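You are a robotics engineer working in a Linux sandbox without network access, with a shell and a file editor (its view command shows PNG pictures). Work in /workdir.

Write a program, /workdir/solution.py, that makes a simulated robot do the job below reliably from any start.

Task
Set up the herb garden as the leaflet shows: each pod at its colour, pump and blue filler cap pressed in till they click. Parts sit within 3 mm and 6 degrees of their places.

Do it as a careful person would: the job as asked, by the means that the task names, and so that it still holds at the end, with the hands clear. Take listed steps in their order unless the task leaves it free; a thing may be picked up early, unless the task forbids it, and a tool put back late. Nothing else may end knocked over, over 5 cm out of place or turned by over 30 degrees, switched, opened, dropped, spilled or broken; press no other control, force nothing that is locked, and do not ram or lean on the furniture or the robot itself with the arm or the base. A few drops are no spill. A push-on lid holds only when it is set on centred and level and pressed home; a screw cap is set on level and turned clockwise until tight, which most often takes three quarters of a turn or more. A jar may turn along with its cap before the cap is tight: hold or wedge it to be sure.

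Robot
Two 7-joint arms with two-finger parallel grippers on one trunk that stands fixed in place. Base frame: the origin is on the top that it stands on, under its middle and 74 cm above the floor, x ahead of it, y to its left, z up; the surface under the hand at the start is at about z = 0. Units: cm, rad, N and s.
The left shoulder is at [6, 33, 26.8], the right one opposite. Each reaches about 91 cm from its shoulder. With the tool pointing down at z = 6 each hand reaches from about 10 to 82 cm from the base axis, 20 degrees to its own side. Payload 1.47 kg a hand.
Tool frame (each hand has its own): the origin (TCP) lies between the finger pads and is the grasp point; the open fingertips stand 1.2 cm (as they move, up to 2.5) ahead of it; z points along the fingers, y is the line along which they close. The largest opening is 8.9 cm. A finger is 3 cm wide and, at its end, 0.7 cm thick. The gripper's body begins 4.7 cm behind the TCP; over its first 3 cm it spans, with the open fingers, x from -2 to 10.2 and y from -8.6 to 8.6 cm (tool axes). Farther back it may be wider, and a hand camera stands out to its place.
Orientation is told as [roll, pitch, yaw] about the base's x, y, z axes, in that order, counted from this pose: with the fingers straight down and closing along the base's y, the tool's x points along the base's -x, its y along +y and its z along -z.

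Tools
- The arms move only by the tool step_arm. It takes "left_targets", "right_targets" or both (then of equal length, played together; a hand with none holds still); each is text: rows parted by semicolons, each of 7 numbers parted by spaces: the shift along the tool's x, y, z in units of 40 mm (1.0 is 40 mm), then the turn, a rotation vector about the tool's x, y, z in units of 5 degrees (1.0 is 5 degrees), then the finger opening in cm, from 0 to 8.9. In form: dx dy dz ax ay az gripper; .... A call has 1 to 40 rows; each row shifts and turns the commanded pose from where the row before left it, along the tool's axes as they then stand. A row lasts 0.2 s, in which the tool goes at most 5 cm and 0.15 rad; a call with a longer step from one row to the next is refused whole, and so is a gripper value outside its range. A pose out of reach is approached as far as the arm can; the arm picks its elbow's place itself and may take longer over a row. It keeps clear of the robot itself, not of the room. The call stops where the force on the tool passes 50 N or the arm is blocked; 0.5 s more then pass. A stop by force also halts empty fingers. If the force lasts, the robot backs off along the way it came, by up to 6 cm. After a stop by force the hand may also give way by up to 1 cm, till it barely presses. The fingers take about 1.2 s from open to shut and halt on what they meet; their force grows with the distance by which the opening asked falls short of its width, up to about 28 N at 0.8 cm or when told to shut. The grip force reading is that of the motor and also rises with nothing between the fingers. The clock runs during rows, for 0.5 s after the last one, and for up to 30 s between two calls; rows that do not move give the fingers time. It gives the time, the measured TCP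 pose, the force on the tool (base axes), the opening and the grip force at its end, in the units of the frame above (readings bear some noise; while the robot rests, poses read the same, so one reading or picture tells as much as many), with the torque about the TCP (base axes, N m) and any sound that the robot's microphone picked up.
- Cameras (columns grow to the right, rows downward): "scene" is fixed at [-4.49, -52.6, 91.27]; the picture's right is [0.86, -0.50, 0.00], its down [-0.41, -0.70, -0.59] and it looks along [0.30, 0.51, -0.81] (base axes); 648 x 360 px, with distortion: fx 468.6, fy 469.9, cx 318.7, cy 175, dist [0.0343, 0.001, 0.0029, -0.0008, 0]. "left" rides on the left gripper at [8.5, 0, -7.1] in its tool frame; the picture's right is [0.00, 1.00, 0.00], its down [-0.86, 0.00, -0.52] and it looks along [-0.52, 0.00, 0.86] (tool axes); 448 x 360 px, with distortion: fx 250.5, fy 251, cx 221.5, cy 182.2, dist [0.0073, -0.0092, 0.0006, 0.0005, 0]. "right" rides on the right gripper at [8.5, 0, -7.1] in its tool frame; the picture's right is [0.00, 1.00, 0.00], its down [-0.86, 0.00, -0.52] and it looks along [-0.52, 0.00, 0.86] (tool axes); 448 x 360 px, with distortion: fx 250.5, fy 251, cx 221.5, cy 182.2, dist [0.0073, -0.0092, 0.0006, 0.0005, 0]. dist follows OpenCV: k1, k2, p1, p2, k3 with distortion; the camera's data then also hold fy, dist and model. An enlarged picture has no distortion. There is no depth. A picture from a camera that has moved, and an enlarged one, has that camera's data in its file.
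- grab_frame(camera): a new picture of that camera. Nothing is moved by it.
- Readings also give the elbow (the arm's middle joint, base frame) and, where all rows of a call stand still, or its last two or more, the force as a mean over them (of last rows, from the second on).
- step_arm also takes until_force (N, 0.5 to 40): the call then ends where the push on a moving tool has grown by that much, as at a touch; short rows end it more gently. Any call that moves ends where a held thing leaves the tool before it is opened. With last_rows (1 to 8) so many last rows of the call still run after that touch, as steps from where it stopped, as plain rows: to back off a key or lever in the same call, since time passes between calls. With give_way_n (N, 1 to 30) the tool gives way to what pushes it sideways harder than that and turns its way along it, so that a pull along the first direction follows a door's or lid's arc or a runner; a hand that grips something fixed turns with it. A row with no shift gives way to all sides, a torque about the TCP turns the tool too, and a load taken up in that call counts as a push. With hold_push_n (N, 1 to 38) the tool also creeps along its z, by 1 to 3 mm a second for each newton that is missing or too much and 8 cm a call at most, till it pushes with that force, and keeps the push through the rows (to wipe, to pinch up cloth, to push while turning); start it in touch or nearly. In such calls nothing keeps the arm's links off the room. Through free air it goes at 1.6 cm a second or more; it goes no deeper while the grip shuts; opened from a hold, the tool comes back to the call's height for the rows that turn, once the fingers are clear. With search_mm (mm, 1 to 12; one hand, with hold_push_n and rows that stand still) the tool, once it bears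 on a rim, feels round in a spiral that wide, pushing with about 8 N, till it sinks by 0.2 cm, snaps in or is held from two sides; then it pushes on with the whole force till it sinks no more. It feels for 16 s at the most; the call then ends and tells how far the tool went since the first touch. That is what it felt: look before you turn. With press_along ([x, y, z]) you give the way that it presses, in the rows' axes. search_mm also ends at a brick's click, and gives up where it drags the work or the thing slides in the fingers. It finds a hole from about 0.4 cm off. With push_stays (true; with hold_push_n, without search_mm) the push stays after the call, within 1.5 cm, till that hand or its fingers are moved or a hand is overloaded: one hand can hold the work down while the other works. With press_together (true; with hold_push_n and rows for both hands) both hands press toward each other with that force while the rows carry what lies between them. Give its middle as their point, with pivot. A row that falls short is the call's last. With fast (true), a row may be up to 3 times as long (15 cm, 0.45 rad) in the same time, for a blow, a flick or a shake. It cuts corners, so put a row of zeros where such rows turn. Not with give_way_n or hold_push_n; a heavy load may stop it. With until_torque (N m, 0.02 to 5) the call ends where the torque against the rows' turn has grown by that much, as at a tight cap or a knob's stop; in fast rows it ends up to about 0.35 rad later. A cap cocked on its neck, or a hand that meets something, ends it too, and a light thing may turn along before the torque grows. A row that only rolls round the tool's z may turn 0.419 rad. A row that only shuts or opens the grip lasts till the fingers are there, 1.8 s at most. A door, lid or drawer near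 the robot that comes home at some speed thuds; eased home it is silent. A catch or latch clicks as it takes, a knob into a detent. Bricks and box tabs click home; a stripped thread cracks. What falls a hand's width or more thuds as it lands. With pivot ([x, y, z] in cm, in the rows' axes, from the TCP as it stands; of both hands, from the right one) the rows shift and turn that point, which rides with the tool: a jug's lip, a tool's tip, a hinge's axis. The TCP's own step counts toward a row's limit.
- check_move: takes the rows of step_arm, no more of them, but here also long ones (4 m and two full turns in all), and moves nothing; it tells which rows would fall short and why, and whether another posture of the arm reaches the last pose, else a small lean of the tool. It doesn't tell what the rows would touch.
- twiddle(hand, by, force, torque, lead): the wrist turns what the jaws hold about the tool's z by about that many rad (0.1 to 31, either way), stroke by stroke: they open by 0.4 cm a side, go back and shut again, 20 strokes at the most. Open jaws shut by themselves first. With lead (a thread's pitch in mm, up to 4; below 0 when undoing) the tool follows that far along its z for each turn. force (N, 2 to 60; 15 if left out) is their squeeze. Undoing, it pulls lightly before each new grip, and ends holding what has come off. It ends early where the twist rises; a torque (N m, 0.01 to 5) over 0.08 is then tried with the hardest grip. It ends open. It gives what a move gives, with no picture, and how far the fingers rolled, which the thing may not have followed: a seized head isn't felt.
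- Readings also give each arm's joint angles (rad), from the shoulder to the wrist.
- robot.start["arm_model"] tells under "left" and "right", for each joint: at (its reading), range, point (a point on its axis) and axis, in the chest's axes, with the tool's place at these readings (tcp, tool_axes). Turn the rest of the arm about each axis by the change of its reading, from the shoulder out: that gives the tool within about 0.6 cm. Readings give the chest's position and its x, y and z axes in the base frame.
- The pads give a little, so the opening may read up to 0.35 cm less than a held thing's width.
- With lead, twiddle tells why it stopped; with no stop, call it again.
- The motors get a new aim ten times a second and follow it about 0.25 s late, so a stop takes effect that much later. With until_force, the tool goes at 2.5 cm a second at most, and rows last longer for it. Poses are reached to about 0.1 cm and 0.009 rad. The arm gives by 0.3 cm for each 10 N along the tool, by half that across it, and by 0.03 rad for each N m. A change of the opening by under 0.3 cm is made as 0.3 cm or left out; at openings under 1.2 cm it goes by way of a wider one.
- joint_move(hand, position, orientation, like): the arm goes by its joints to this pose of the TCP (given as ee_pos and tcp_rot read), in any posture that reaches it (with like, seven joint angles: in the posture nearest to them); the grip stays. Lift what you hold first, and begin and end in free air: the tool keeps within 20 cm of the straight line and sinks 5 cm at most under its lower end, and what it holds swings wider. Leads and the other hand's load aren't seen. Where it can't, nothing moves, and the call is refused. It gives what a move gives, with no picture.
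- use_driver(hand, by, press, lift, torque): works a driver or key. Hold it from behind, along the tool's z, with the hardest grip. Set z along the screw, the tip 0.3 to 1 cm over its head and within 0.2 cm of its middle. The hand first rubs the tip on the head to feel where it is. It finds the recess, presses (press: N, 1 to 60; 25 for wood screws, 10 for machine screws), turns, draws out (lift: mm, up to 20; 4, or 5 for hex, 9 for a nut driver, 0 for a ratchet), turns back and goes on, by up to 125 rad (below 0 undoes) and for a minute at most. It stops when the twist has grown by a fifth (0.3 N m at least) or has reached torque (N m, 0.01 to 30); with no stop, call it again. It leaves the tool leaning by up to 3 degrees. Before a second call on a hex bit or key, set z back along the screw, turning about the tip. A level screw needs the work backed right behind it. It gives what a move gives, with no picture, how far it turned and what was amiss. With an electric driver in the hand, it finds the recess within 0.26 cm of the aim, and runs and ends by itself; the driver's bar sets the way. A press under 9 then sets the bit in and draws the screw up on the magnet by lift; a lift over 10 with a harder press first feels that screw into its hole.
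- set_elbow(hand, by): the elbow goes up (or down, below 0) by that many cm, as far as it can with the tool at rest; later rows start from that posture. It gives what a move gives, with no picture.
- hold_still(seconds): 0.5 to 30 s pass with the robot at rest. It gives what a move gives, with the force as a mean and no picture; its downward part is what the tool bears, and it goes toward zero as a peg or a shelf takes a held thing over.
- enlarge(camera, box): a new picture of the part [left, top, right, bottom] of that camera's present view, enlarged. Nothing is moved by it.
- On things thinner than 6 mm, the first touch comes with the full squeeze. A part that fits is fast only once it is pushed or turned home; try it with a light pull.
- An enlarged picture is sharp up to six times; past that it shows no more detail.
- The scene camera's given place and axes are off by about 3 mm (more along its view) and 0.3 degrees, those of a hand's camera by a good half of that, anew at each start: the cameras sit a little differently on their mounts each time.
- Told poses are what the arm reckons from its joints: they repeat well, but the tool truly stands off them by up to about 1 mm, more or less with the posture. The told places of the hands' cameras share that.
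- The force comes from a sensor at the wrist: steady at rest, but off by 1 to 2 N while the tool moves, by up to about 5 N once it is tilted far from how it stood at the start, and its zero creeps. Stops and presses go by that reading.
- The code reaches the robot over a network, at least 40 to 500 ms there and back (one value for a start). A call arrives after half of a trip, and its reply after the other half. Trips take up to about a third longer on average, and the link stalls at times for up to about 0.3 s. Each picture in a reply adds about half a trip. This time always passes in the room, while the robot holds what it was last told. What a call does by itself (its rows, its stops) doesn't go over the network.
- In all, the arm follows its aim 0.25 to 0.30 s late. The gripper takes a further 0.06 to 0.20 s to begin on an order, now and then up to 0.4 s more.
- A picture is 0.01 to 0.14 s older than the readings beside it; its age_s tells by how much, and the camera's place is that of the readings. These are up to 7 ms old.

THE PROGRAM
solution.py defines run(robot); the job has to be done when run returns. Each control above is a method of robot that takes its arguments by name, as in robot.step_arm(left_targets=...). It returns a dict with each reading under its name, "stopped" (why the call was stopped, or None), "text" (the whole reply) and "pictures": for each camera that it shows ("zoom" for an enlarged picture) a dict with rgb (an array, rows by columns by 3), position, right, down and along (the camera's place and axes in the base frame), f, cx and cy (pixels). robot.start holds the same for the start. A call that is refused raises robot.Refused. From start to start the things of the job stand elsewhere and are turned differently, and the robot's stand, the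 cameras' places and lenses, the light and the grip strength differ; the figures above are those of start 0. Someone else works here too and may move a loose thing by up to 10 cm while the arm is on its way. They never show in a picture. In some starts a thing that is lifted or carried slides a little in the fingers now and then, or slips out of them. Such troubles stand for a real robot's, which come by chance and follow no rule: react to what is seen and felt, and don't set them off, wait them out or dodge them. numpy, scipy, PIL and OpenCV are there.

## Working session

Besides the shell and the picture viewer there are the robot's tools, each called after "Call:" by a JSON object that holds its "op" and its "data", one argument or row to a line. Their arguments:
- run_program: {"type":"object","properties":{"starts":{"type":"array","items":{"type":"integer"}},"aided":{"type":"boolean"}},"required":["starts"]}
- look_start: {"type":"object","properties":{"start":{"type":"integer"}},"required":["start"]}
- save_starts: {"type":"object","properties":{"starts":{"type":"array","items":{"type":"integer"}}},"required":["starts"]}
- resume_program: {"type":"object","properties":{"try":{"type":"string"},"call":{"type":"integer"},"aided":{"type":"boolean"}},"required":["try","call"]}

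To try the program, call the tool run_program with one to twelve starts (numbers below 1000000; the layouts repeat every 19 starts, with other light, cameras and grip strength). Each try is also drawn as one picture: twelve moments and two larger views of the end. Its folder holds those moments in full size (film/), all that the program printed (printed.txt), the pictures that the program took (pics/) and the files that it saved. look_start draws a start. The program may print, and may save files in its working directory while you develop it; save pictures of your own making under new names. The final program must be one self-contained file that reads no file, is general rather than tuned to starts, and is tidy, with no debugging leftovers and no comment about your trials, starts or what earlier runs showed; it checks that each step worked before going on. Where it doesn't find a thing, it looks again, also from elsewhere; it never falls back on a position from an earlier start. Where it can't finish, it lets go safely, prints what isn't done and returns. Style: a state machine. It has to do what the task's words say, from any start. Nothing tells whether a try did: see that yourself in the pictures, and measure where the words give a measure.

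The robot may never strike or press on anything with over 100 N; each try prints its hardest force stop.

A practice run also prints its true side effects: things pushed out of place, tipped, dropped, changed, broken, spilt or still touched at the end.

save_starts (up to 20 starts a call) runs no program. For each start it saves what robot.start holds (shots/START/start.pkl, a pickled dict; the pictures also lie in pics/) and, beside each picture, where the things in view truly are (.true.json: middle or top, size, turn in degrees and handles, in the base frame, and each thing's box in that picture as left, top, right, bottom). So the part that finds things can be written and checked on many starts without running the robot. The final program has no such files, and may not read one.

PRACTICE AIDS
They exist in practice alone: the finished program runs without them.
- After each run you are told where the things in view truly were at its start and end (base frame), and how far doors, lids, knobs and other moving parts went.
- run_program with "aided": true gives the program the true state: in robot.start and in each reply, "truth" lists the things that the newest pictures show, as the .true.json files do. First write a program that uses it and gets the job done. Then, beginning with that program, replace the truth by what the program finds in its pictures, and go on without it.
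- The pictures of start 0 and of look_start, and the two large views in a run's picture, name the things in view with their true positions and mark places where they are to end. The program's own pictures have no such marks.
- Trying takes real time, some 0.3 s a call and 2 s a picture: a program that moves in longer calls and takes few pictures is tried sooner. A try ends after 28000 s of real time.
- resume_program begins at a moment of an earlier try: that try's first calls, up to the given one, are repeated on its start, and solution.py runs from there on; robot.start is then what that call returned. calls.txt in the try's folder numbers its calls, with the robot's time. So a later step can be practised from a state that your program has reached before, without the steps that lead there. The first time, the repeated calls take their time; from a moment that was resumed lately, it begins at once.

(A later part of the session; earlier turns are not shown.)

```bash
cd /workdir/dev; cat src/c_shapes.py src/d_vision.py
```

```text
# ---------------------------------------------------------------- shapes of the things

MOST_PLANES = 14


def span(half, middle=0.0):
    return middle - half, middle + half


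def grid(xs, ys, zs):
    return np.stack(np.meshgrid(xs, ys, zs, indexing="ij"), 3).reshape(-1, 3).astype(float)


def spaced(a, b, step):
    count = max(int(np.linalg.norm(np.subtract(b, a)) / step), 2)
    return np.linspace(a, b, 2 * count + 1)[1::2]


def circle(radius, z, count, centre=(0, 0)):
    angles = np.arange(count) * 2 * np.pi / count
    return np.stack([centre[0] + radius * np.cos(angles), centre[1] + radius * np.sin(angles), np.full(count, z)], 1)


def corners(points):
    return grid(*zip(points.min(0), points.max(0)))


def heights(planes, points):
    """How far the points are outside the solids' faces: an array of faces by solids by points."""
    faces = planes.transpose(1, 0, 2).reshape(-1, 4).astype(np.float32)
    return (faces[:, :3] @ points.T.astype(np.float32) + faces[:, 3:]).reshape(MOST_PLANES, len(planes), len(points))


class Shape:
    """A thing as convex solids, with the edges, the colours and the ribs that a camera sees on it."""

    def __init__(self, step=0.3, clear=False):
        self.step, self.clear = step, clear
        self.planes = np.zeros((0, MOST_PLANES, 4))
        self.skin = np.zeros((0, 3))
        self.hulls = []
        self.points, self.tangents = np.zeros((0, 3)), np.zeros((0, 3))
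        self.patches, self.ribs = {}, None

    def solid(self, planes, skin, hull):
        padding = np.tile(planes[-1], (MOST_PLANES - len(planes), 1))
        self.planes = np.concatenate([self.planes, [np.vstack([planes, padding])]])
        self.skin = np.vstack([self.skin, skin])
        if hull is not None:
            self.hulls.append(hull)
        return self

    def box(self, xs, ys, zs, bevel=0.0, outline=True):
        low, high = np.array([xs, ys, zs], float).T
        planes = np.vstack([np.c_[np.eye(3), -high], np.c_[-np.eye(3), low]])
        counts = np.ceil((high - low) / (2.5 * self.step)).astype(int) + 1
        points = grid(*map(np.linspace, low, high, counts))
        skin = points[(np.isclose(points, low) | np.isclose(points, high)).any(1)]
        signs = np.array(list(itertools.product((-1, 1), repeat=3)))
        ball = unit(np.array([p for p in itertools.product((0, 1), repeat=3) if any(p)], float))
        hull = (low + high) / 2 + signs[:, None] * ((high - low) / 2 - bevel + bevel * ball)
        return self.solid(planes, skin, hull.reshape(-1, 3) if outline else None)

    def turned(self, profile, centre=(0, 0), outline=True):
        """A convex solid of revolution through the (radius, z) pairs of the profile."""
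        radii, heights = np.array(profile, float).T
        slope = (radii[-1] - radii[0]) / (heights[-1] - heights[0]) if len(profile) == 2 else 0.0
        foot = radii[0] if len(profile) == 2 else radii.max()
        sides = circle(1, -slope, MOST_PLANES - 2)
        offsets = slope * heights[0] - 0.97 * foot - sides[:, :2] @ centre
        planes = np.vstack([np.c_[sides, offsets], [0, 0, 1, -heights[-1]], [0, 0, -1, heights[0]]])
        skin = [circle(np.interp(z, heights, radii), z, 16, centre) for z in np.linspace(heights[0], heights[-1], 4)]
        hull = np.vstack([circle(r, z, 36, centre) for r, z in profile])
        return self.solid(planes, np.vstack(skin), hull if outline else None)

    def edge(self, points, tangents):
        self.points = np.vstack([self.points, points])
        self.tangents = np.vstack([self.tangents, unit(np.broadcast_to(tangents, np.shape(points)))])
        return self

    def line(self, a, b, step=None):
        return self.edge(spaced(a, b, step or self.step), np.subtract(b, a))

    def rectangle(self, xs, ys, z, step=None):
        corners = [(xs[0], ys[0], z), (xs[1], ys[0], z), (xs[1], ys[1], z), (xs[0], ys[1], z)]
        for a, b in zip(corners, corners[1:] + corners[:1]):
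            self.line(a, b, step)
        return self

    def ring(self, radius, z, centre=(0, 0), step=None):
        count = max(int(2 * np.pi * radius / (step or self.step)), 8)
        return self.edge(circle(radius, z, count, centre), np.cross(UP, circle(1, 0, count)))

    def patch(self, colour, points):
        self.patches[colour] = np.vstack([self.patches.get(colour, np.zeros((0, 3))), points])
        return self

    def fill(self, other, pose=np.eye(4)):
        """Take in the solids of another shape."""
        self.planes = np.concatenate([self.planes, other.planes @ inverse(pose)])
        return self

    def add(self, other, pose=np.eye(4)):
        self.fill(other, pose)
        self.skin = np.vstack([self.skin, carry(pose, other.skin)])
        self.hulls += [carry(pose, hull) for hull in other.hulls]
        self.edge(carry(pose, other.points), other.tangents @ pose[:3, :3].T)
        for colour, points in other.patches.items():
            self.patch(colour, carry(pose, points))
        return self

    def near(self, points, reach):
        """The solids that may come within reach of what the points enclose."""
        return self.planes[heights(self.planes, points).min(2).max(0) < reach]

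    def distances(self, points, reach):
        """How near the points come to each solid that is within reach; below 0 inside it."""
        gaps = heights(self.near(corners(points), reach), points).max(0).min(1)
        return gaps[gaps < reach]

    def hides(self, points, eye, margin):
        """Which points the solids, grown by the margin, hide from the eye."""
        if self.clear or not len(self.planes) or not len(points):
            return np.zeros(len(points), bool)
        planes = self.near(np.vstack([corners(points), eye]), margin) if len(self.planes) > 8 else self.planes
        start = heights(planes, points) - margin
        slope = heights(planes, eye[None]) - margin - start
        crossing = -start / np.where(slope == 0, 1e-9, slope)
        enters = np.where(slope < 0, crossing, 0).max(0, initial=0)
        leaves = np.where(slope >= 0, crossing, 1).min(0, initial=1)
        return (enters < leaves).any(0)


BOARD_TOP = 0.8
TANK_TOP = 7.2
SEAT = (0.0, 1.8, 0.7)
PUMP_TOP = 4.05
SOCKET_Y = 6.2
TENON = 2.4
POST_LENGTH = 14.4
DECK_TOP = 0.4
HOLES = {"green": (-8.7, -1.6), "purple": (-2.9, -1.6), "yellow": (2.9, -1.6), "red": (8.7, -1.6)}
FILLER = (8.7, 2.7)
HANDLE_Y = 2.4
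BASKET = 2.7
FLANGE_TOP = 3.66
PLUG = 0.58
CAP_TOP = 1.92
LAMP_Y = -7.76
POST_HOLDER = (8.1, -2.5, BOARD_TOP)
HOOD_TO_BOARD = (0, 2.8, 0)
DECK_TO_BOARD = (0, -8.0, 0)
POD_HOLDERS = (-10.5, -4.9, 0.7, 6.3)
POD_ROW = 7.5
LEAFLET_LEAN = frame([0, 0, 0.6], turn(UP * -np.pi / 2) @ turn([np.radians(60), 0, 0]))


def tank_shape():
    """Origin under the middle of the trough; the post's socket is toward +y."""
    shape = Shape(0.8)
    for side in (-1, 1):
        shape.box(span(12), span(0.2, side * 4.8), (0, TANK_TOP), outline=False)
        shape.box(span(0.2, side * 11.8), span(5), (0, TANK_TOP), outline=False)
        shape.box(span(2.47), span(0.2, SEAT[1] + side * 1.67), (0, 1.4), outline=False)
        shape.box(span(0.2, side * 2.27), span(1.87, SEAT[1]), (0, 1.4), outline=False)
    shape.box(span(12), span(5), (0, 0.6), outline=False)
    shape.box(span(1.7), span(1.2, SOCKET_Y), (0, TANK_TOP), outline=False)
    shape.hulls.append(Shape().box(span(12), span(5), (0, TANK_TOP), bevel=0.1).hulls[0])
    shape.rectangle(span(12), span(5), TANK_TOP).rectangle(span(11.62), span(4.62), TANK_TOP)
    shape.rectangle(span(1.7), span(1.2, SOCKET_Y), TANK_TOP, 0.3)
    shape.rectangle(span(1.14), span(0.64, SOCKET_Y), TANK_TOP, 0.2)
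    for z in (0.6, 1.4):
        shape.rectangle(span(2.47), span(1.87, SEAT[1]), z, 0.4).rectangle(span(2.07), span(1.47, SEAT[1]), z, 0.4)
    shape.patch("white", grid(np.linspace(-11, 11, 8), (-4.8, 4.8), TANK_TOP))
    return shape.patch("white", grid((-1.4, -0.5, 0.5, 1.4), (5.3, 7.1), TANK_TOP))


def pump_shape():
    shape = Shape().box(span(2), span(1.4), (0, PUMP_TOP), outline=False)
    shape.rectangle(span(2), span(1.4), 0).rectangle(span(2), span(1.4), PUMP_TOP)
    shape.turned([(0.28, PUMP_TOP), (0.28, 5.2)]).ring(0.5, 4.25, step=0.2)
    for x, y, _ in grid((-2, 2), (-1.4, 1.4), 0):
        shape.line((x, y, 0), (x, y, PUMP_TOP))
    for x, y, _ in grid(np.add.outer(np.linspace(-1.2, 1.2, 7), (-0.08, 0.08)).ravel(), (-1.4, 1.4), 0):
        shape.line((x, y, 1.2), (x, y, 3.0), 0.9)
    shape.patch("grey", grid((-1.6, 0, 1.6), (-1.41, 1.41), (0.5, 3.6)))
    shape.patch("grey", grid((-2.01, 2.01), (-0.8, 0.8), (0.8, 2.2, 3.6)))
    shape.patch("grey", grid((-1.5, 1.5), (-0.8, 0.8), (-0.01, PUMP_TOP + 0.01)))
    return shape.patch("blue", np.vstack([circle(0.29, 4.5, 6), circle(0.29, 4.9, 6), circle(0.4, 4.26, 6)]))


def deck_shape():
    """Origin on the underside of the plate, where it meets the tank's rim."""
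    shape = Shape(0.6).box(span(12), span(5), (0, DECK_TOP))
    shape.box(span(11.5), span(4.5), (-0.7, 0), outline=False)
    shape.box(span(2.8), span(0.6, HANDLE_Y), (DECK_TOP, 2.8), outline=False)
    shape.ring(1.0, DECK_TOP, FILLER, 0.3)
    for colour, (x, y) in HOLES.items():
        shape.ring(2.08, DECK_TOP, (x, y), 0.4).ring(1.63, DECK_TOP, (x, y), 0.4)
        shape.rectangle(span(2.3, x), (-4.92, -3.76), DECK_TOP)
        shape.patch(colour, circle(1.83, DECK_TOP, 10, (x, y)))
    return shape.patch("grey", grid((-11, -8, -5, 5, 6.5, 11), (1.5, 4.2), DECK_TOP))


def pod_shape(colour):
    shape = Shape().turned([(1.06, 0), (1.55, BASKET)]).turned([(2, BASKET), (2, FLANGE_TOP)]).ring(2, FLANGE_TOP)
    shape.turned([(1.46, FLANGE_TOP), (1.46, 4.3)]).ring(1.46, 4.3).ring(1.23, 4.3)
    return shape.patch(colour, np.vstack([circle(1.8, 3.71, 12), circle(1.38, 4.31, 8), circle(2.0, 3.2, 12)]))


def cone_shape():
    shape = Shape().turned([(0.81, 0), (1.2, 4.4)]).ring(0.3, 4.4).ring(1.18, 4.4)
    return shape.patch("peat", np.vstack([circle(0.75, 4.41, 10), circle(1.14, 3.5, 8), circle(1.0, 1.8, 8)]))


def dome_shape():
    shape = Shape(clear=True).turned([(1.97, 0), (1.97, 1.9), (1.75, 2.5), (1.19, 2.9), (0.3, 3.0)])
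    shape.ring(1.74, 0, step=0.5).ring(1.88, 2.19, step=0.5)
    return shape.patch("glass", np.vstack([circle(1.2, 2.7, 10), circle(0.6, 2.2, 6), circle(1.2, 1.2, 10)]))


def cap_shape():
    shape = Shape(0.2).turned([(0.76, 0), (0.92, 0.2), (0.92, PLUG)]).turned([(1.41, PLUG), (1.41, 1.8), (1.35, CAP_TOP)])
    shape.ring(1.36, CAP_TOP, step=0.4)
    shape.ribs = Shape(0.3).fill(shape)
    for way in circle(1, 0, 40):
        shape.ribs.line(1.41 * way + 0.75 * UP, 1.41 * way + 1.7 * UP).line(0.4 * way + CAP_TOP * UP, 1.2 * way + CAP_TOP * UP)
    return shape.patch("blue", np.vstack([circle(0.8, 1.93, 8), circle(1.42, 1.3, 12), circle(0.6, -0.01, 6)]))


def post_shape():
    shape = Shape(0.25).box(span(1.4), span(0.9), (2.47, POST_LENGTH - 2.47), bevel=0.2)
    for x, y, _ in grid((-1.36, 1.36), (-0.86, 0.86), 0):
        shape.line((x, y, 2.6), (x, y, POST_LENGTH - 2.6), 0.4)
    for end, inward in ((0, 1), (POST_LENGTH, -1)):
        tip, chamfer, shoulder = end + inward * np.array([0, 0.385, 2.52])
        shape.box(span(1.06), span(0.49), sorted((tip, chamfer)), outline=False).rectangle(span(1.06), span(0.49), tip)
        shape.box(span(1.11), span(0.55), sorted((chamfer, shoulder))).rectangle(span(1.11), span(0.55), chamfer)
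        shape.rectangle(span(1.35), span(0.85), shoulder)
    shape.patch("grey", grid((-0.6, 0.6), (-0.56, 0.56), (1.2, POST_LENGTH - 1.2)))
    return shape.patch("grey", grid((-0.6, 0, 0.6), 0, POST_LENGTH + 0.01))


def hood_shape():
    """Origin under the middle of its socket; the lamp lies toward -y."""
    shape = Shape(0.5).box(span(10), span(2.08, LAMP_Y), (0, 1.5), bevel=0.35)
    shape.box(span(1.3), (LAMP_Y + 1.9, -1.1), (0, 1.48), bevel=0.15).box(span(1.64), span(1.14), (0, 2.9), bevel=0.1)
    for x in np.multiply.outer((-1, 1), np.add.outer(3.5 + 0.7 * np.arange(8), (-0.1, 0.1))).ravel():
        shape.line((x, LAMP_Y - 1.2, 1.5), (x, LAMP_Y + 1.2, 1.5), 1.2)
    shape.rectangle(span(1.59), span(1.09), 2.9, 0.4)
    shape.patch("white", grid((-9.3, -2, 0, 2, 9.3), (LAMP_Y - 1, LAMP_Y + 1), 1.51))
    return shape.patch("white", np.vstack([grid(0, (-5, -3), 1.49), grid((-1, 1), 0, 2.91)]))


def pod_board_shape():
    """The board with the holders for the pods, the cones and the cap."""
    shape = Shape(1.0).box(span(13.45), span(11.45), (0, BOARD_TOP))
    holders = [((x, y), radius, top) for x in POD_HOLDERS for y, radius, top in ((POD_ROW, 1.95, 3.6), (0, 1.35, 2.4))]
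    for centre, radius, top in holders + [((11, -3.8), 1.35, 1.5)]:
        shape.turned([(radius, BOARD_TOP), (radius, top)], centre, outline=False).ring(radius - 0.4, top, centre, 0.5)
    return shape.patch("board", grid(np.linspace(-12.6, 12.6, 7), (-10.6, -3.5, 3.5, 10.6), BOARD_TOP))


def lamp_board_shape():
    """The board with the rests for the deck and the hood, and the holder for the post."""
    shape = Shape(1.0).box(span(13.45), span(13.45), (0, BOARD_TOP))
    shape.box(span(1.7, POST_HOLDER[0]), span(1.2, POST_HOLDER[1]), (BOARD_TOP, 3.2))
    for x in (-5.8, 5.8):
        shape.box(span(0.4, x), (4.5, 11.5), (BOARD_TOP, 1.7), outline=False)
        shape.box(span(0.4, x * 1.17), (-13, -8.2), (BOARD_TOP, 1.5), outline=False)
    return shape.patch("board", grid((-12.6, 12.6), np.linspace(-12.6, 12.6, 7), BOARD_TOP))


def leaflet_shape():
    """Origin under the middle of its lower edge; it leans back toward +x."""
    sheet = Shape(1.5).box(span(21), (0, 29.7), (-0.5, 0), outline=False).rectangle(span(21), (0, 29.7), 0)
    for y in (9.5, 18.3):
        sheet.line((-20, y, 0), (20, y, 0))
    sheet.patch("white", np.vstack([grid(np.linspace(-20.5, 20.5, 12), (0.4, 9), 0), grid((-20.5, 20.5), (3, 6, 12, 15), 0)]))
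    return Shape(1.5).add(sheet, LEAFLET_LEAN).box((8, 16), span(21), (0, 13), outline=False)


def stand_shape(bases):
    """The robot's own feet: those of its arms and that of the camera mast between them."""
    shape = Shape(1.0).box((-15, 7), span(5.5), (0, 24), outline=False)
    for base in bases:
        shape.turned([(6.6, 0), (6.6, 1.5)], base[:2], outline=False).turned([(4.8, 0), (4.8, 30)], base[:2], outline=False)
    return shape


def finger_outline(gap, pivot):
    """The edges of the open fingers that the hand's camera sees against the table."""
    shape = Shape(0.1)
    shape.skin = pivot[None]
    for line in (((1.066, -0.009, 1.075), (-0.934, -0.009, 1.075)), ((-1.335, -0.007, 0.62), (-1.335, -0.007, -2.38)),
                 ((1.538, 0.3, 1.144), (1.538, 0.6, 1.144)), ((1.534, 0.8, 0.91), (1.534, 0.8, 0.21)),
                 ((1.635, 0.81, -0.98), (1.635, 0.81, -2.28))):
        for side in (-1, 1):
            ends = np.add(line, [0, gap / 2, 0]) * [1, side, 1]
            shape.line(*ends, min(0.1, np.linalg.norm(ends[1] - ends[0]) / 8))
    return shape


def finger_tip(gap):
    """How far the fingertips stand ahead of the TCP; the linkage draws them back as it opens."""
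< truncated lines 308-362 >
...return np.exp(-cast)


class View:
    """A picture without distortion, the place it was taken from, and what stood in its way."""

    def __init__(self, rgb, camera, focal, centre, blockers):
        self.rgb, self.camera, self.focal, self.centre = rgb, camera, focal, np.array(centre)
        self.hand = self.blockers = blockers
        self.eye = camera[:3, 3]
        self.size = np.array(rgb.shape[1::-1])
        self.likeness, self.smaller = {}, {}
        lab = cv2.GaussianBlur(cv2.cvtColor(rgb.astype(np.float32) / 255, cv2.COLOR_RGB2Lab), (0, 0), 0.9)
        gain = 50 / (cv2.GaussianBlur(lab[..., :1], (0, 0), 4)[..., None] + 15) * [1, 1.6, 1.6]
        dx, dy = (cv2.Sobel(lab, cv2.CV_32F, *order) / 8 * gain for order in ((1, 0), (0, 1)))
        self.structure = np.stack([(dx * dx).sum(2), (dx * dy).sum(2), (dy * dy).sum(2)], 2).astype(np.float32)
        self.grain = 0.5 + 1.5 * np.sqrt(np.percentile(self.structure[..., 0] + self.structure[..., 2], 35))

    def reduced(self, factor):
        level = round(4 * np.log2(max(factor, 1)))
        if level not in self.smaller:
            size = np.round(self.size / 2 ** (level / 4)).astype(int)
            scale = size / self.size
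            self.smaller[level] = View(cv2.resize(self.rgb, tuple(size), interpolation=cv2.INTER_AREA), self.camera,
                                       self.focal * scale.mean(), (self.centre + 0.5) * scale - 0.5, self.hand)
        return self.smaller[level]

    def edge_maps(self):
        angles = np.arange(ANGLE_BINS) * np.pi / ANGLE_BINS
        return [self.clearness(self.edge_strength(self.structure, np.cos(a), np.sin(a)) / 2).astype(np.float32) for a in angles]

    def project(self, points):
        local = (points - self.eye) @ self.camera[:3, :3]
        depth = np.maximum(local[..., 2:], 1e-3)
        return self.centre + self.focal * local[..., :2] / depth, depth[..., 0]

    def point_at(self, pixels, z):
        rays = (pixels - self.centre) / self.focal @ self.camera[:3, :2].T + self.camera[:3, 2]
        return self.eye + rays * (z - self.eye[2]) / np.minimum(rays[..., 2:], -1e-3)

    def shows(self, points):
        pixels, _ = self.project(points)
        shown = ((pixels > 2) & (pixels < self.size - 3)).all(1)
        nearer = points[shown] + 0.4 * unit(self.eye - points[shown])
        shown[shown] = ~self.blockers.hides(nearer, self.eye, 0.06)
        return shown

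    def colour(self, name):
        """How well each pixel matches a colour, from 0 to 1."""
        if name not in self.likeness:
            smooth = cv2.GaussianBlur(self.rgb.astype(np.float32), (0, 0), 0.8)
            red, green, blue = np.moveaxis(np.log(smooth + 8), 2, 0)
            like = 1.0
            for value, (low, high), soft in zip((red - blue, green - (red + blue) / 2, smooth.mean(2)),
                                                COLOURS[name], COLOUR_SOFTNESS):
                like = like * (0.5 + 0.5 * np.tanh(np.minimum(value - low, high - value) / soft / 2))
            self.likeness[name] = like.astype(np.float32)
        return self.likeness[name]

    def edge_strength(self, structure, nx, ny):
        """How strongly the picture changes along a normal and not across it."""
        xx, xy, yy = np.moveaxis(structure, -1, 0)
        along = np.maximum(xx * nx * nx + 2 * xy * nx * ny + yy * ny * ny, 0)
        return np.maximum(np.sqrt(along) - np.sqrt(np.maximum(xx + yy - along, 0)), 0)

    def clearness(self, strength):
        return strength ** 2 / (strength ** 2 + self.grain ** 2)


def edges_seen(shape, pose, view):
    """Points on the shape's lines and outlines that it turns to the camera, with their normals in the picture."""
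    points, tangents = [shape.points], [shape.tangents]
    for hull in shape.hulls:
        pixels, _ = view.project(carry(pose, hull))
        loop = hull[cv2.convexHull(pixels.astype(np.float32), returnPoints=False)[:, 0]]
        sides = np.roll(loop, -1, 0) - loop
        lengths = np.linalg.norm(sides, axis=1)
        ends = np.cumsum(lengths)
        marks = np.arange(shape.step / 2, ends[-1], shape.step)
        k = np.searchsorted(ends, marks)
        points.append(loop[k] + sides[k] * (1 - (ends[k] - marks) / lengths[k])[:, None])
        tangents.append(unit(sides[k]))
    points, tangents = np.vstack(points), np.vstack(tangents)
    facing = ~shape.hides(points, carry(inverse(pose), view.eye), -0.07)
    points, tangents = carry(pose, points[facing]), tangents[facing] @ pose[:3, :3].T
    pixels, depth = view.project(points)
    along = (view.project(points + 0.01 * tangents)[0] - pixels) * depth[:, None] / view.focal / 0.01
    keep = np.linalg.norm(along, axis=1) > 0.25
    return points[keep], unit(along[keep][:, ::-1] * [1, -1])


def patches_seen(shape, pose, view):
    eye = carry(inverse(pose), view.eye)
    return {colour: carry(pose, points[~shape.hides(points, eye, -0.07)]) for colour, points in shape.patches.items()}


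def match(shape, poses, view, reach, count):
    """Slide the shape, from each pose, up to reach cm over the picture; return the best placings."""
    pixel_size = np.linalg.norm(poses[0][:3, 3] - view.eye) / view.focal
    small = view.reduced(max(0.45 * shape.step, 0.14) / pixel_size)
    margin = int(reach / pixel_size * small.focal / view.focal) + 1
    layers = small.edge_maps + [small.colour(colour) for colour in shape.patches]
    outline = small.project(np.vstack([carry(pose, corners(shape.skin)) for pose in poses]))[0]
    low = np.maximum(outline.min(0) - 2, -margin).astype(int) - margin
    size = np.maximum(np.minimum(outline.max(0) + 3, small.size + margin).astype(int) + margin - low, 2 * margin + 1)
    layers = np.array([cv2.warpAffine(layer, np.c_[np.eye(2), -low], tuple(size), flags=cv2.INTER_NEAREST) for layer in layers])
    windows = np.lib.stride_tricks.sliding_window_view(layers, (2 * margin + 1,) * 2, axis=(1, 2))

    def mean_over(points, layer):
        corner = np.round(small.project(points)[0]).astype(int) - margin - low
        inside = ((corner >= 0) & (corner < size - 2 * margin)).all(1)
        layer = np.broadcast_to(layer, len(points))
        return windows[layer[inside], corner[inside, 1], corner[inside, 0]].sum(0) / max(len(points), 1)

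    found = []
    for pose in poses:
        points, normals = edges_seen(shape, pose, small)
        bins = np.round(np.arctan2(normals[:, 1], normals[:, 0]) / np.pi * ANGLE_BINS).astype(int) % ANGLE_BINS
        score = mean_over(points, bins)
        for k, points in enumerate(patches_seen(shape, pose, small).values()):
            score = score + 0.5 * mean_over(points, ANGLE_BINS + k) / len(shape.patches)
        row, column = np.unravel_index(score.argmax(), score.shape)
        middle = carry(pose, shape.skin.mean(0))
        moved = small.point_at(small.project(middle)[0] + [column - margin, row - margin], middle[2])
        found.append((score[row, column], shifted(pose, moved - middle)))
    return [pose for _, pose in sorted(found, key=lambda pair: -pair[0])[:count]]


def edge_offsets(shape, pose, view, spread):
    """For each visible edge point: where it is, how it bears on the picture, how far off an edge lies, how surely."""
    points, normals = edges_seen(shape, pose, view)
    shown = view.shows(points)
    points, normals = points[shown], normals[shown]
    if not len(points):
        return points, points, np.zeros(0), np.zeros(0)
    pixels, depth = view.project(points)
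    pixel_size = depth[:, None] / view.focal
    spread = np.maximum(spread, 0.8 * pixel_size)
    reach = int(np.median(2.5 * spread / pixel_size)) + 2
    steps = np.arange(-reach, reach + 1)
    structure = sample(view.structure, pixels[:, None] + steps[:, None] * normals[:, None])
    strength = view.edge_strength(structure, normals[:, :1], normals[:, 1:])
    before, here, after = strength[:, :-2], strength[:, 1:-1], strength[:, 2:]
    peaks = (here > before) & (here >= after)
    offsets = (steps[1:-1] + peaks * (after - before) / np.maximum(4 * here - 2 * before - 2 * after, 1e-6)) * pixel_size
    weights = peaks * view.clearness(here) * np.exp(-0.5 * (offsets / spread) ** 2)
    pulls = weights * np.sqrt(here) + 1e-9
    slant = ((pixels - view.centre) * normals).sum(1) / view.focal
    bearing = np.c_[normals, -slant] @ view.camera[:3, :3].T
    return points, bearing, (pulls * offsets).sum(1) / pulls.sum(1), weights.max(1)


def refine(shape, pose, views, doubt, axes=np.eye(3), spreads=(0.25, 0.15, 0.1, 0.06, 0.04, 0.03)):
    """Pull the pose onto the edges in the views. doubt: how far it may shift (cm) and turn (rad) along the axes."""
    local_middle = shape.skin.mean(0)
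    basis = np.kron(np.eye(2), axes)
    stiffness = basis @ np.diag(1 / np.square(doubt)) @ basis.T
    start = pose
    for spread in np.repeat(spreads, 2):
        middle = carry(pose, local_middle)
        gone = np.r_[middle - carry(start, local_middle), turn_vector(pose[:3, :3] @ start[:3, :3].T)]
        normal, pull = stiffness.copy(), -stiffness @ gone
        for view in views:
            points, bearing, offsets, weights = edge_offsets(shape, pose, view, spread)
            jacobian = np.c_[bearing, np.cross(points - middle, bearing)]
            weights = weights * min(1, 40 / max(len(points), 1)) / (0.03 + 0.3 * spread) ** 2
            normal += jacobian.T @ (jacobian * weights[:, None])
            pull += jacobian.T @ (offsets * weights)
        step = np.linalg.solve(normal, pull)
        pose = frame(middle + step[:3], turn(step[3:])) @ frame(-middle) @ pose
    return pose


def rate(shape, pose, views):
    """The share of the visible edges that the views bear out, and how well the colours agree."""
    edges = np.concatenate([edge_offsets(shape, pose, view, 0.06)[3] for view in views])
    colours = {}
    for view in views:
        for colour, points in patches_seen(shape, pose, view).items():
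            points = points[view.shows(points)]
            if len(points):
                colours.setdefault(colour, []).extend(sample(view.colour(colour), view.project(points)[0])[0])
    return edges.sum() / max(len(edges), 20), np.mean([np.mean(v) for v in colours.values()] or [0])


def ribs_agree(shape, pose, views):
    """How well the streaks in the views run along the shape's ribs: 1 if all do, 0.5 if they run any way."""
    along, everyway = 0.5, 1.0
    for view in views:
        points, normals = edges_seen(shape.ribs, pose, view)
        local, eye = carry(inverse(pose), points), carry(inverse(pose), view.eye)
        shown = view.shows(points) & ~shape.hides(local + unit(eye - local), eye, 0.5)
        if shown.any():
            (xx, xy, yy), (nx, ny) = sample(view.structure, view.project(points[shown])[0])[0].T, normals[shown].T
            scale = xx + yy + (view.grain / 2) ** 2
            along += ((xx * nx * nx + 2 * xy * nx * ny + yy * ny * ny) / scale).sum()
            everyway += ((xx + yy) / scale).sum()
    return along / everyway


def colour_around(shape, pose, view, colour):
    """How well the colour matches at places just outside the shape's outline."""
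    pixels, depth = view.project(carry(pose, shape.skin))
    middle = pixels.mean(0)
    ways = circle(1, 0, 20)[:, :2]
    around = pixels[((pixels - middle) @ ways.T).argmax(0)] + ways * 0.5 * view.focal / depth.mean()
    around = around[view.shows(view.point_at(around, pose[2, 3]))]
    return sample(view.colour(colour), around)[0] if len(around) else np.zeros(0)


def share_shown(shape, pose, view):
    return view.shows(edges_seen(shape, pose, view)[0]).mean()


def camera_of(picture):
    axes = np.array([picture["right"], picture["down"], picture["along"]], float).T
    return frame(picture["position"], Rotation.from_matrix(axes).as_matrix())


class Eye:
    """A hand's camera. Its first wide view tells it how it sits on the hand and what is white."""

    def __init__(self, arm):
        picture = arm.robot.start["pictures"][arm.side]
        self.arm, self.gains = arm, None
        self.mount = self.told_mount = inverse(arm.pose) @ camera_of(picture)
        self.focal, self.centre = picture["f"], np.array([picture["cx"], picture["cy"]])
        self.size = np.array(picture["rgb"].shape[1::-1])

    def enlarge(self, low, high):
        box = [int(v) for v in (*low, *high)]
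        picture = self.arm.robot.enlarge(camera=self.arm.side, box=box)["pictures"]["zoom"]
        self.arm.pose = camera_of(picture) @ inverse(self.told_mount)
        return picture["rgb"].astype(np.float32), picture["f"], np.array([picture["cx"], picture["cy"]]) - 0.5

    def view(self, rgb, focal, centre):
        fingers = Shape().fill(fingers_shape(round(self.arm.gap, 1)), self.arm.pose)
        return View(np.clip(rgb * self.gains, 0, 255).astype(np.uint8), self.arm.pose @ self.mount, focal, centre, fingers)

    def close_view(self, points, margin):
        """An enlarged view of the points, with a margin in cm around them."""
        local = carry(inverse(self.arm.pose @ self.mount), points)
        depth = np.maximum(local[:, 2:], 4)
        low = np.maximum((self.centre + self.focal * (local[:, :2] - margin) / depth).min(0), 0)
        high = np.minimum((self.centre + self.focal * (local[:, :2] + margin) / depth).max(0), self.size)
        half = self.size / 2 * np.clip(((high - low) / self.size).max(), 0.2, 1)
        middle = np.clip((low + high) / 2, half, self.size - half)
        return self.view(*self.enlarge(middle - half, middle + half))

    def wide_view(self):
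        """The whole field at twice the sharpness, put together from its four quarters."""
        focal, centre, tile = 2 * self.focal, 2 * self.centre, self.size // 2 + 4
        whole = np.zeros((*2 * self.size[::-1], 3), np.float32)
        for corner in itertools.product(*zip((0, 0), self.size - tile)):
            rgb, tile_focal, tile_centre = self.enlarge(corner, corner + tile)
            scale, part = focal / tile_focal, np.zeros_like(whole)
            cv2.warpAffine(rgb + 1, np.c_[scale * np.eye(2), centre - scale * tile_centre], tuple(2 * self.size), part,
                           cv2.INTER_CUBIC, cv2.BORDER_TRANSPARENT)
            shared = (part[..., 0] > 0) & (whole[..., 0] > 0)
            if shared.any():
                part *= whole[shared].sum(0) / part[shared].sum(0)
            whole = np.where(part > 0, part, whole)
        if self.gains is None:
            self.gains = white_balance(whole)
            self.take_bearings(self.view(whole, focal, centre))
        return self.view(whole, focal, centre)

    def take_bearings(self, view):
        view.blockers = Shape()
        seen = refine(finger_outline(self.arm.gap, self.mount[:3, 3]), self.arm.pose, [view],
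                      (0.12, 0.12, 0.3, 0.003, 0.003, 0.003), view.camera[:3, :3], (0.25, 0.15, 0.08, 0.04, 0.02))
        self.mount = inverse(seen) @ view.camera
```

```bash
cd /workdir/dev; tail -24 src/c_shapes.py; head -40 src/d_vision.py
```

```text
def finger_tip(gap):
    """How far the fingertips stand ahead of the TCP; the linkage draws them back as it opens."""
    return np.interp(gap, (0, 2, 4, 6, 7.5, 8.9), (2.5, 2.55, 2.45, 2.15, 1.75, 1.2))


@functools.cache
def fingers_shape(gap):
    shape, tip = Shape(0.2), finger_tip(gap)
    for side in (-1, 1):
        for half_width, inner, outer, low, high in ((1.5, 0, 0.7, 3.7, 0), (1.5, 0.7, 1.4, 5, 1.1),
                                                    (1.3, 0, 2.2, 6, 4), (0.8, 0, 4.6, 8.5, 5.5)):
            ys = sorted((side * (gap / 2 + inner), side * (gap / 2 + outer)))
            shape.box(span(half_width), ys, (tip - low, tip - high), outline=False)
    return shape


@functools.cache
def hand_skin(gap):
    """Points on the fingers, the gripper's body, its camera and the wrist, in the tool's frame."""
    body = Shape(0.45).box(span(2.7), span(5.6), (-9, -4.4)).box(span(4.1), span(5.6), (-15.5, -8.7))
    body.box((7.2, 11), span(1.8), (-10, -6)).box((3, 8), span(1), (-13, -8.6)).turned([(5.8, -30), (5.8, -15.5)])
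    return np.vstack([fingers_shape(gap).skin, body.skin])


# ---------------------------------------------------------------- seeing

# Ranges of warmth (log red/blue), greenness (log green over the other two) and brightness.
COLOURS = {
    "green": ((-0.3, 0.42), (0.12, 2), (15, 255)),
    "purple": ((-0.6, 0.28), (-2, -0.11), (12, 255)),
    "yellow": ((0.36, 3), (0.11, 2), (25, 255)),
    "red": ((0.33, 3), (-2, -0.13), (15, 255)),
    "blue": ((-3, -0.25), (-0.2, 0.6), (8, 255)),
    "white": ((-0.2, 0.27), (-0.08, 0.08), (105, 300)),
    "glass": ((-0.2, 0.24), (-0.01, 0.13), (45, 300)),
    "grey": ((-0.22, 0.2), (-0.08, 0.08), (-50, 190)),
    "peat": ((0.15, 0.8), (-0.12, 0.03), (-50, 92)),
    "table": ((0.17, 0.8), (-0.03, 0.08), (15, 230)),
    "board": ((0.2, 0.58), (0.0, 0.12), (70, 300)),
}
COLOUR_SOFTNESS = (0.04, 0.015, 7.0)
ANGLE_BINS = 12


def sample(image, pixels):
    pixels = pixels.astype(np.float32).reshape(-1, pixels.shape[-2], 2)
    return cv2.remap(image, pixels, None, cv2.INTER_LINEAR)


def white_balance(rgb):
    """Gains that take the cast out of a picture of the table, whose least warm things are white or grey."""
    pixels = rgb[::4, ::4].reshape(-1, 3).astype(float)
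    logs = np.log(pixels[(pixels.mean(1) > 70) & (pixels.max(1) < 250)] + 8)
    warmth = logs[:, 0] - logs[:, 2]
    coolest = logs[warmth <= np.percentile(warmth, 15)]
    cast = np.median(coolest - coolest.mean(1, keepdims=True), 0) - [0.02, 0.0, -0.02]
    return np.exp(-cast)


class View:
    """A picture without distortion, the place it was taken from, and what stood in its way."""
```

```bash
cd /workdir/dev; cat src/e_things.py
```

```text
# ---------------------------------------------------------------- the things and where they are

SURE = 0.3
LIKELY = 0.17
LYING = [turn(axis * np.pi / 2) for axis in circle(1, 0, 4)]

Target = collections.namedtuple("Target", "pose cost")


class Thing:
    """Something on the table: how it looks, how it may rest, and where it was last seen."""

    def __init__(self, name, shape, cues, rests=(), falls=(), turns=1, perch=0.0, hold=None):
        """cues: colours, with the sizes of their spots. rests, falls: the tilts (degrees about x and y) at which
        it may be found as laid out and after a fall. turns: in how many ways it looks alike, 0 if it is round.
        perch: about how high it is propped up. hold: the middle of the pads' contact, how far the fingertips
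        reach past that, and its widths along y and x."""
        self.name, self.shape, self.cues, self.turns, self.perch, self.hold = name, shape, cues, turns, perch, hold
        self.rests, self.falls = ([Rotation.from_euler("xy", angles, degrees=True).as_matrix() for angles in group]
                                  for group in ([(0, 0), *rests], falls))
        self.middle = (shape.skin.min(0) + shape.skin.max(0)) / 2
        self.radius = np.linalg.norm(shape.skin - self.middle, axis=1).max()
        self.pose, self.lost_at, self.failures = None, [], 0
        self.placed = self.upset = False

    def lose(self):
        self.lost_at.append(self.centre())
        self.pose, self.upset = None, True

    def centre(self):
        return carry(self.pose, self.middle)

    def box(self):
        return carry(self.pose, corners(self.shape.skin))

    def attitudes(self):
        """The ways it may be turned at rest: a list of them for each tilt."""
        count = int(2 * np.pi * self.radius / max(1.2 * self.shape.step, 0.8))
        for rest in self.rests + self.falls * self.upset:
            alike = 1 if abs(rest[2, 2]) < 0.999 else self.turns or count
            yield [turn(UP * yaw) @ rest for yaw in np.arange(0, count / alike) * 2 * np.pi / count]

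    def resting(self, axes, view, pixel, floor):
        """The pose in which it rests on the floor with its upper part at the pixel."""
        levels = (self.shape.skin - self.middle) @ axes[2]
        z = floor + self.perch - levels.min()
        middle = view.point_at(pixel, z + 0.6 * levels.max())
        return frame([*middle[:2], z] - axes @ self.middle, axes)

    def turned(self, pose, axes):
        """The pose, turned about the thing's middle."""
        middle = carry(pose, self.middle)
        return frame(middle, axes) @ shifted(pose, -middle)

    def usualness(self, pose):
        """1 for an upright pose; less for a tilted one, and least if the thing cannot rest so."""
        oddness = min(abs(tilt_of(pose) - tilt_of(rest)) for rest in self.rests + self.falls)
        return np.interp(oddness, (0.3, 0.6), (1, 0.7)) * np.interp(tilt_of(pose), (0.1, 0.3, 2, 3), (1, 0.93, 0.93, 0.8))

    def alternatives(self, pose):
        """The pose, and the other attitudes in its place that may be mistaken for it."""
        if self.turns:
            return [pose, pose @ upright((0, 0, 0), np.pi / 2)][:self.turns]
        return [pose, *(self.turned(pose, axes @ pose[:3, :3].T) for axes in itertools.chain(*self.attitudes()))]

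    def doubt(self, level=False):
        """How far a fit may take it from a rough pose."""
        lean = 0.001 if level or not self.perch else 0.2 / max(self.radius - 3, 1)
        return 0.5, 0.5, 0.5 if self.perch else 0.002, lean, lean, 0.15

    def merit(self, pose, views):
        """How well the views bear out the thing at this pose, from 0 to 1."""
        edges, colours = rate(self.shape, pose, views)
        alike = np.concatenate([colour_around(self.shape, pose, view, next(iter(self.cues))) for view in views])
        ribs = 1.4 * ribs_agree(self.shape, pose, views) if self.shape.ribs else 1
        return edges * ribs * (0.3 + 0.7 * colours) * (1 - 0.6 * alike.sum() / max(len(alike), 1))

    def fit(self, poses, views):
        """The best of the fits from the poses, with its merit."""
        spreads = (0.6, 0.3, 0.15, 0.07) if self.radius > 10 else (0.3, 0.15, 0.07)
        fits = [refine(self.shape, pose, views, self.doubt(), spreads=spreads) for pose in poses]
        return best((self.merit(pose, views) * self.usualness(pose), pose) for pose in fits)

    def settle(self, pose, views, propped):
        """Take the closest fit near the pose; what leans a little stands upright unless something props it up."""
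        _, pose = self.fit(self.alternatives(pose), views)
        pose = refine(self.shape, pose, views, self.doubt(), spreads=(0.1, 0.06, 0.04))
        if tilt_of(pose) < (0.3 if propped else 1.1) / self.radius:
            pose = self.turned(pose, turn_between(pose[:3, 2], UP))
            pose = refine(self.shape, pose, views, self.doubt(level=True), spreads=(0.1, 0.06, 0.04))
        self.pose = pose

    def candidates(self, view, pixels, floor):
        """Poses in which it may be resting at the pixels, the likeliest first."""
        found = []
        for pixel, attitudes in itertools.product(pixels, self.attitudes()):
            poses = [self.resting(axes, view, pixel, floor) for axes in attitudes]
            poses = match(self.shape, poses, view, 0.9 * self.radius, 2)
            if self.radius > 6:
                swings = [turn(UP * shift / self.radius) for shift in np.arange(-1.5, 1.6, 0.5)]
                poses = [match(self.shape, [self.turned(pose, swing) for swing in swings], view, 3, 1)[0]
                         for pose in [*poses, poses[0] @ upright((0, 0, 0), np.pi)]]
            found.append(self.fit(poses, [view]))
        return [pose for _, pose in sorted(found, key=lambda pair: -pair[0])]


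def best(pairs):
    return max(pairs, key=lambda pair: pair[0], default=(0, None))


def on_table(points):
    return (points[..., 0] > 2) & (points[..., 0] < 75) & (np.abs(points[..., 1]) < 68)


def spots(view, colour, size, z):
    """Pixels where the colour stands out over about size cm in free places at height z, the clearest first."""
    small = view.reduced(size / 8 * view.focal / (view.eye[2] - z))
    like = small.colour(colour).copy()
    rows, columns = np.nonzero(like > 0.05)
    points = small.point_at(np.c_[columns, rows], z)
    like[rows, columns] *= on_table(points) & view.shows(points)
    like = cv2.GaussianBlur(like, (0, 0), 2.5) - 0.9 * cv2.GaussianBlur(like, (0, 0), 7)
    rows, columns = np.nonzero((like >= cv2.dilate(like, np.ones((7, 7)))) & (like > 0.05))
    order = np.argsort(-like[rows, columns])[:4 if size > 6 else 5]
    return view.project(small.point_at(np.c_[columns, rows][order], z))[0]


def leaflet_poses(views):
    """The leaflet faces the robot from behind the work: white above its lower edge, table before and beside it."""
    sheet = carry(LEAFLET_LEAN, grid(np.linspace(-20, 20, 11), (0.5, 8.8), 0))
    around = np.vstack([grid(-1, np.linspace(-20, 20, 11), 0), carry(LEAFLET_LEAN, grid((-22, 22), (1, 4, 7, 10), 0))])
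    places, found = grid(np.arange(36, 72, 0.7), np.arange(-36, 36, 1.0), 0), []
    for yaw in np.arange(-0.5, 0.5, 0.04):
        score = 0
        for view in views:
            for points, sign in ((sheet, 1), (around, -1)):
                pixels, _ = view.project(places[:, None] + points @ turn(UP * yaw).T)
                score = score + sign * sample(view.colour("white"), pixels).mean(1)
        found.append((score.max(), upright(places[score.argmax()], yaw)))
    return [pose for _, pose in sorted(found, key=lambda pair: -pair[0])[:3]]


class World:
    """Everything on the table, as far as it has been seen."""

    def __init__(self, bases):
        self.stand = stand_shape(bases)
        self.table = Shape(50).box((-50, 150), span(150), (-10, 0))
        self.leaflet = Thing("leaflet", leaflet_shape(), {"white": 0})
        self.tank = Thing("tank", tank_shape(), {"white": 14})
        self.pod_board = Thing("pod board", pod_board_shape(), {"board": 0})
        self.lamp_board = Thing("lamp board", lamp_board_shape(), {"board": 0})
        self.deck = Thing("deck", deck_shape(), {"grey": 12}, perch=1.0, hold=((0, HANDLE_Y, 1.7), 0.8, (1.2,)))
        self.hood = Thing("hood", hood_shape(), {"white": 9}, perch=1.2, hold=((0, 0, 2.3), 0.45, (2.2,)))
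        self.post = Thing("post", post_shape(), {"grey": 4}, [], [(90, 0), (0, 90)], 2, 0.6, ((0, 0, 9.8), 1.2, (1.8, 2.8)))
        self.pump = Thing("pump", pump_shape(), {"grey": 4.5, "blue": 1.2}, [(90, 0), (76, 0), (104, 0), (90, 14), (90, -14)],
                          [(0, 90)], 2, 0.6, ((0, 0, 2.6), 0.6, (2.8, 4.0)))
        self.cap = Thing("cap", cap_shape(), {"blue": 2.8}, [(45, 0), (90, 0)], [(180, 0)], 0, 0.5, ((0, 0, 1.35), 0.45, (2.8,)))
        self.pods = [Thing(colour + " pod", pod_shape(colour), {colour: 4}, [], [(72, 0), (180, 0)], 0, 0.7,
                           ((0, 0, 3.3), 0.3, (4.0,))) for colour in HOLES]
        self.cones = [Thing("cone", cone_shape(), {"peat": 2.6}, [], [(85, 0), (180, 0)], 0, 0.7, ((0, 0, 3.8), 0.5, (2.3,)))
                      for _ in HOLES]
        self.domes = [Thing("dome", dome_shape(), {"glass": 4}, [(17, 0)], [(90, 0), (180, 0)], 0, 0.6, ((0, 0, 1.3), 0.6, (3.95,)))
                      for _ in HOLES]
        self.things = [self.tank, self.leaflet, self.deck, self.hood, self.lamp_board, *self.pods, self.pod_board,
                       self.cap, self.pump, self.post, *self.cones, *self.domes]
        self.tank.placed = True
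        self.overviews = []

    def around(self, *but):
        """All known solids but those of the given things."""
        shape = Shape().fill(self.stand)
        for thing in self.things:
            if thing.pose is not None and thing not in but:
                shape.fill(thing.shape, thing.pose)
        return shape

    def obstacles(self, *but):
        return self.around(*but).fill(self.table)

    def block(self, views, *but):
        others = self.around(*but)
        for view in views:
            view.blockers = Shape().fill(others).fill(view.hand)

    def hints(self, thing, views):
        """Where a thing is to be expected from those that it holds or is held by."""
        if thing is self.leaflet:
            return leaflet_poses(views)
        if thing is self.post and self.lamp_board.pose is not None:
            return [self.lamp_board.pose @ frame(POST_HOLDER)]
        if thing is self.lamp_board:
            return [upright(carry(part.pose, offset) * [1, 1, 0], split(part.pose[:3, :3])[0])
                    for part, offset in ((self.hood, HOOD_TO_BOARD), (self.deck, DECK_TO_BOARD)) if part.pose is not None]
        if thing is self.pod_board:
            pairs = [(x, pod.centre()) for x, pod in zip(POD_HOLDERS, self.pods) if pod.pose is not None]
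            return [upright(a * [1, 1, 0], np.arctan2(*(b - a)[1::-1])) @ frame([-x, -POD_ROW, 0])
                    for (x, a), (_, b) in itertools.combinations(pairs, 2)]
        return []

    def plausible(self, thing, pose, views):
        """How far to trust a find: it has to be well in view, to rest on something and to take no other's room."""
        shown = min(1.0, max(share_shown(thing.shape, pose, view) for view in views) / 0.6) ** 2
        if thing.pose is None and sum(np.linalg.norm((carry(pose, thing.middle) - place)[:2]) < 2 for place in thing.lost_at) > 1:
            shown *= 0.5
        if thing.hold is None or thing.placed:
            return shown if thing is not self.leaflet else 1.0
        skin = carry(pose, thing.shape.skin)
        support = 1.0 if -1.0 < skin[:, 2].min() < 2.0 else 0.8 if len(self.around(thing).distances(skin, 0.8)) else 0.4
        core = thing.middle + np.outer(np.linspace(-0.4, 0.4, 25), UP * np.ptp(thing.shape.skin[:, 2]))
        others = self.around(thing, self.pod_board, self.lamp_board, *self.pods * (thing in self.cones + self.domes))
        crowded = len(others.distances(carry(pose, core), -0.1))
        return shown * (0.4 if crowded else support)

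    def search(self, thing, views, floors=(0.0,), hints=(), ignore=()):
        """The likeliest pose of the thing in the views, with its merit."""
        self.block(views, thing, *ignore)
        hints = [*hints, *self.hints(thing, views)]
        hints += [match(thing.shape, [pose], view, 1.5, 1)[0] for pose in hints[:1] for view in views]
        found = [thing.fit(hints, views)] if hints else []
        for view, floor in itertools.product(views, floors):
            self.block([view], thing, self.pod_board, *ignore)
            pixels = [pixel for colour, size in thing.cues.items() if size
                      for pixel in spots(view, colour, size, floor + thing.perch + 1.5)]
            self.block([view], thing, *ignore)
            found += [thing.fit([pose], views) for pose in thing.candidates(view, pixels, floor)[:3]]

        def trust(pose):
            expected = any(np.linalg.norm(carry(pose - hint, thing.middle)[:2]) < 1.5 for hint in hints)
            return self.plausible(thing, pose, views) * (3 if not any(thing.cues.values()) else 1.3 if expected else 1)

        return best((score * trust(pose), pose) for score, pose in found)

    def floors(self, thing):
        return (0.0, TANK_TOP) if thing.upset and self.deck.placed else (0.0,)

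    def missing(self):
        return [thing for thing in self.things if thing.pose is None]

    def find_missing(self, views, least):
        for thing in self.missing():
            score, pose = self.search(thing, views, self.floors(thing))
            if score > least:
                thing.pose = pose

    def take_stock(self, views):
        """Forget the loose things that the wide views show to be gone, and find those that are missing."""
        self.overviews = self.overviews[-2:] + views if len(views) > 1 else self.overviews + views
        for thing in self.things:
            if thing.pose is not None and thing.hold and not thing.placed:
                self.block(views, thing)
                clear = [view for view in views if share_shown(thing.shape, thing.pose, view) > 0.8]
                if clear and thing.fit([thing.pose], clear)[0] < LIKELY:
                    thing.lose()
        self.find_missing(views, SURE)

    def free_rests(self, thing, attitude, base):
        """Poses in which the thing can rest, upright or lying, on the bare table within easy reach of an arm's base."""
        places, around = grid(np.arange(14, 56, 2.0), np.arange(-44, 57, 2.0), 0), self.around(thing)
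        room = heights(around.planes, places + 0.3 * UP).max(0).min(0)
        bare, open_ground = (np.max([sample(view.colour("table"), view.project(places[:, None] + circle(radius, 0, 12))[0])
                                     for view in self.overviews], 0).mean(1) for radius in (3, 9))
        costs = ((np.linalg.norm(places - base, axis=1) - 36) / 16) ** 2 + np.abs(places[:, 1]) / 50 + 4 / np.maximum(room, 0.1)
        costs = np.where((room > 4) & (bare > 0.6), costs + 2 * (1 - open_ground), np.inf)
        targets = []
        for _ in range(8):
            place, cost = places[costs.argmin()], costs.min()
            costs[np.linalg.norm(places - place, axis=1) < 7] = np.inf
            for rest, yaw in itertools.product(LYING if attitude == "lying" else [np.eye(3)], np.arange(12) * np.pi / 6):
                axes = levelled(self.tank.pose)[:3, :3] @ turn(UP * yaw) @ rest
                pose = frame(place - axes @ thing.middle * [1, 1, 0] - UP * (thing.shape.skin @ axes[2]).min(), axes)
                if cost < np.inf and not len(around.distances(carry(pose, thing.shape.skin), 1.0)):
                    targets.append(Target(pose, cost + 0.2 * abs(wrap(yaw)) * (thing.turns == 1)))
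        return targets

    def props_up(self, thing, pose):
        """Whether something beside the thing's middle stands higher than the ground under it."""
        *middle, top = carry(pose, thing.middle)
        planes = self.around(thing).planes
        under, beside = ([heights(planes, circle(radius, z, 24, middle)).max(0).min(0) < 0 for z in np.arange(0.4, top, 0.7)]
                         for radius in (0.3, 0.85 * thing.radius))
        return any(outer.any() and not inner.all() for inner, outer in zip(under, beside))

    def settle(self, thing, pose, views):
        self.block(views, thing)
        thing.settle(pose, views, thing.radius > 10 or self.props_up(thing, pose))

    def find(self, thing, views):
        """Find the thing anywhere in close views; tell whether it is there."""
        score, pose = self.search(thing, views, self.floors(thing), [thing.pose])
        if score > SURE:
            self.settle(thing, pose, views)
        return score > SURE

    def confirm(self, thing, views):
        """Fit the thing to all the views if the newest shows it where it was taken to be; tell whether it does."""
        self.block(views, thing)
        _, pose = thing.fit([thing.pose, *match(thing.shape, [thing.pose], views[-1], 1.0, 1)], views[-1:])
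        self.settle(thing, thing.fit([thing.pose, pose], views)[1], views)
        merits = [thing.merit(thing.pose, [view]) for view in views]
        return merits[-1] > max(0.8 * SURE, 0.5 * merits[0])

    def find_seated(self, thing, seat, view):
        """How the thing stands at its seat, or None if the view does not show it there."""
        self.block([view], thing)
        pose = refine(thing.shape, seat, [view], (0.2, 0.2, 0.05, 0.02, 0.02, 0.05))
        rival, _ = thing.fit(thing.alternatives(shifted(seat, 0.5 * UP)), [view])
        return pose if thing.merit(pose, [view]) > max(LIKELY, 0.75 * rival) else None

    def garden(self):
        """The tank with what has been put on it, and the one of these things by which it is best seen."""
        return [thing for thing in self.things if thing.placed], self.deck if self.deck.placed else self.tank

    def move_garden(self, anchor, pose):
        motion = upright([*pose[:2, 3], anchor.pose[2, 3]], split(pose[:3, :3])[0]) @ inverse(levelled(anchor.pose))
        for thing in self.garden()[0]:
            thing.pose = motion @ thing.pose

    def follow_garden(self, view, anchor):
        """Correct the garden's place by one of its things; tell whether the view bears it out."""
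        self.block([view], anchor)
        doubt = (0.3, 0.3, 0.002, 0.001, 0.001, 0.02)
        fits = [refine(anchor.shape, pose, [view], doubt) for pose in (anchor.pose, *match(anchor.shape, [anchor.pose], view, 1.5, 1))]
        score, pose = best((anchor.merit(pose, [view]) * weight, pose) for pose, weight in zip(fits, (1.1, 1.0)))
        if score > SURE:
            self.move_garden(anchor, pose)
        return score > SURE

    def adjust_garden(self, view, anchor):
        """Correct the garden's place a little, by as much of one of its things as a narrow view shows."""
        self.block([view], anchor)
        fits = [refine(anchor.shape, shifted(anchor.pose, shift), [view], (0.15, 0.15, 0.002, 0.001, 0.001, 0.004),
                       spreads=(0.15, 0.1, 0.06, 0.04, 0.03)) for shift in (0, *circle(0.3, 0, 4))]
        score, pose = best((rate(anchor.shape, pose, [view])[0] * (1 - 0.3 * apart(pose, anchor.pose)[0]), pose) for pose in fits)
        if score > SURE:
            self.move_garden(anchor, pose)

    def find_garden(self, view):
        """Find the garden anywhere in the view; tell whether it is there."""
        things, anchor = self.garden()
        score, pose = self.search(anchor, [view], [anchor.pose[2, 3] - anchor.perch - 0.7 * (anchor is self.deck)],
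                                  [anchor.pose], things)
        if score > LIKELY:
            self.move_garden(anchor, pose)
        return score > LIKELY and self.follow_garden(view, anchor)
```

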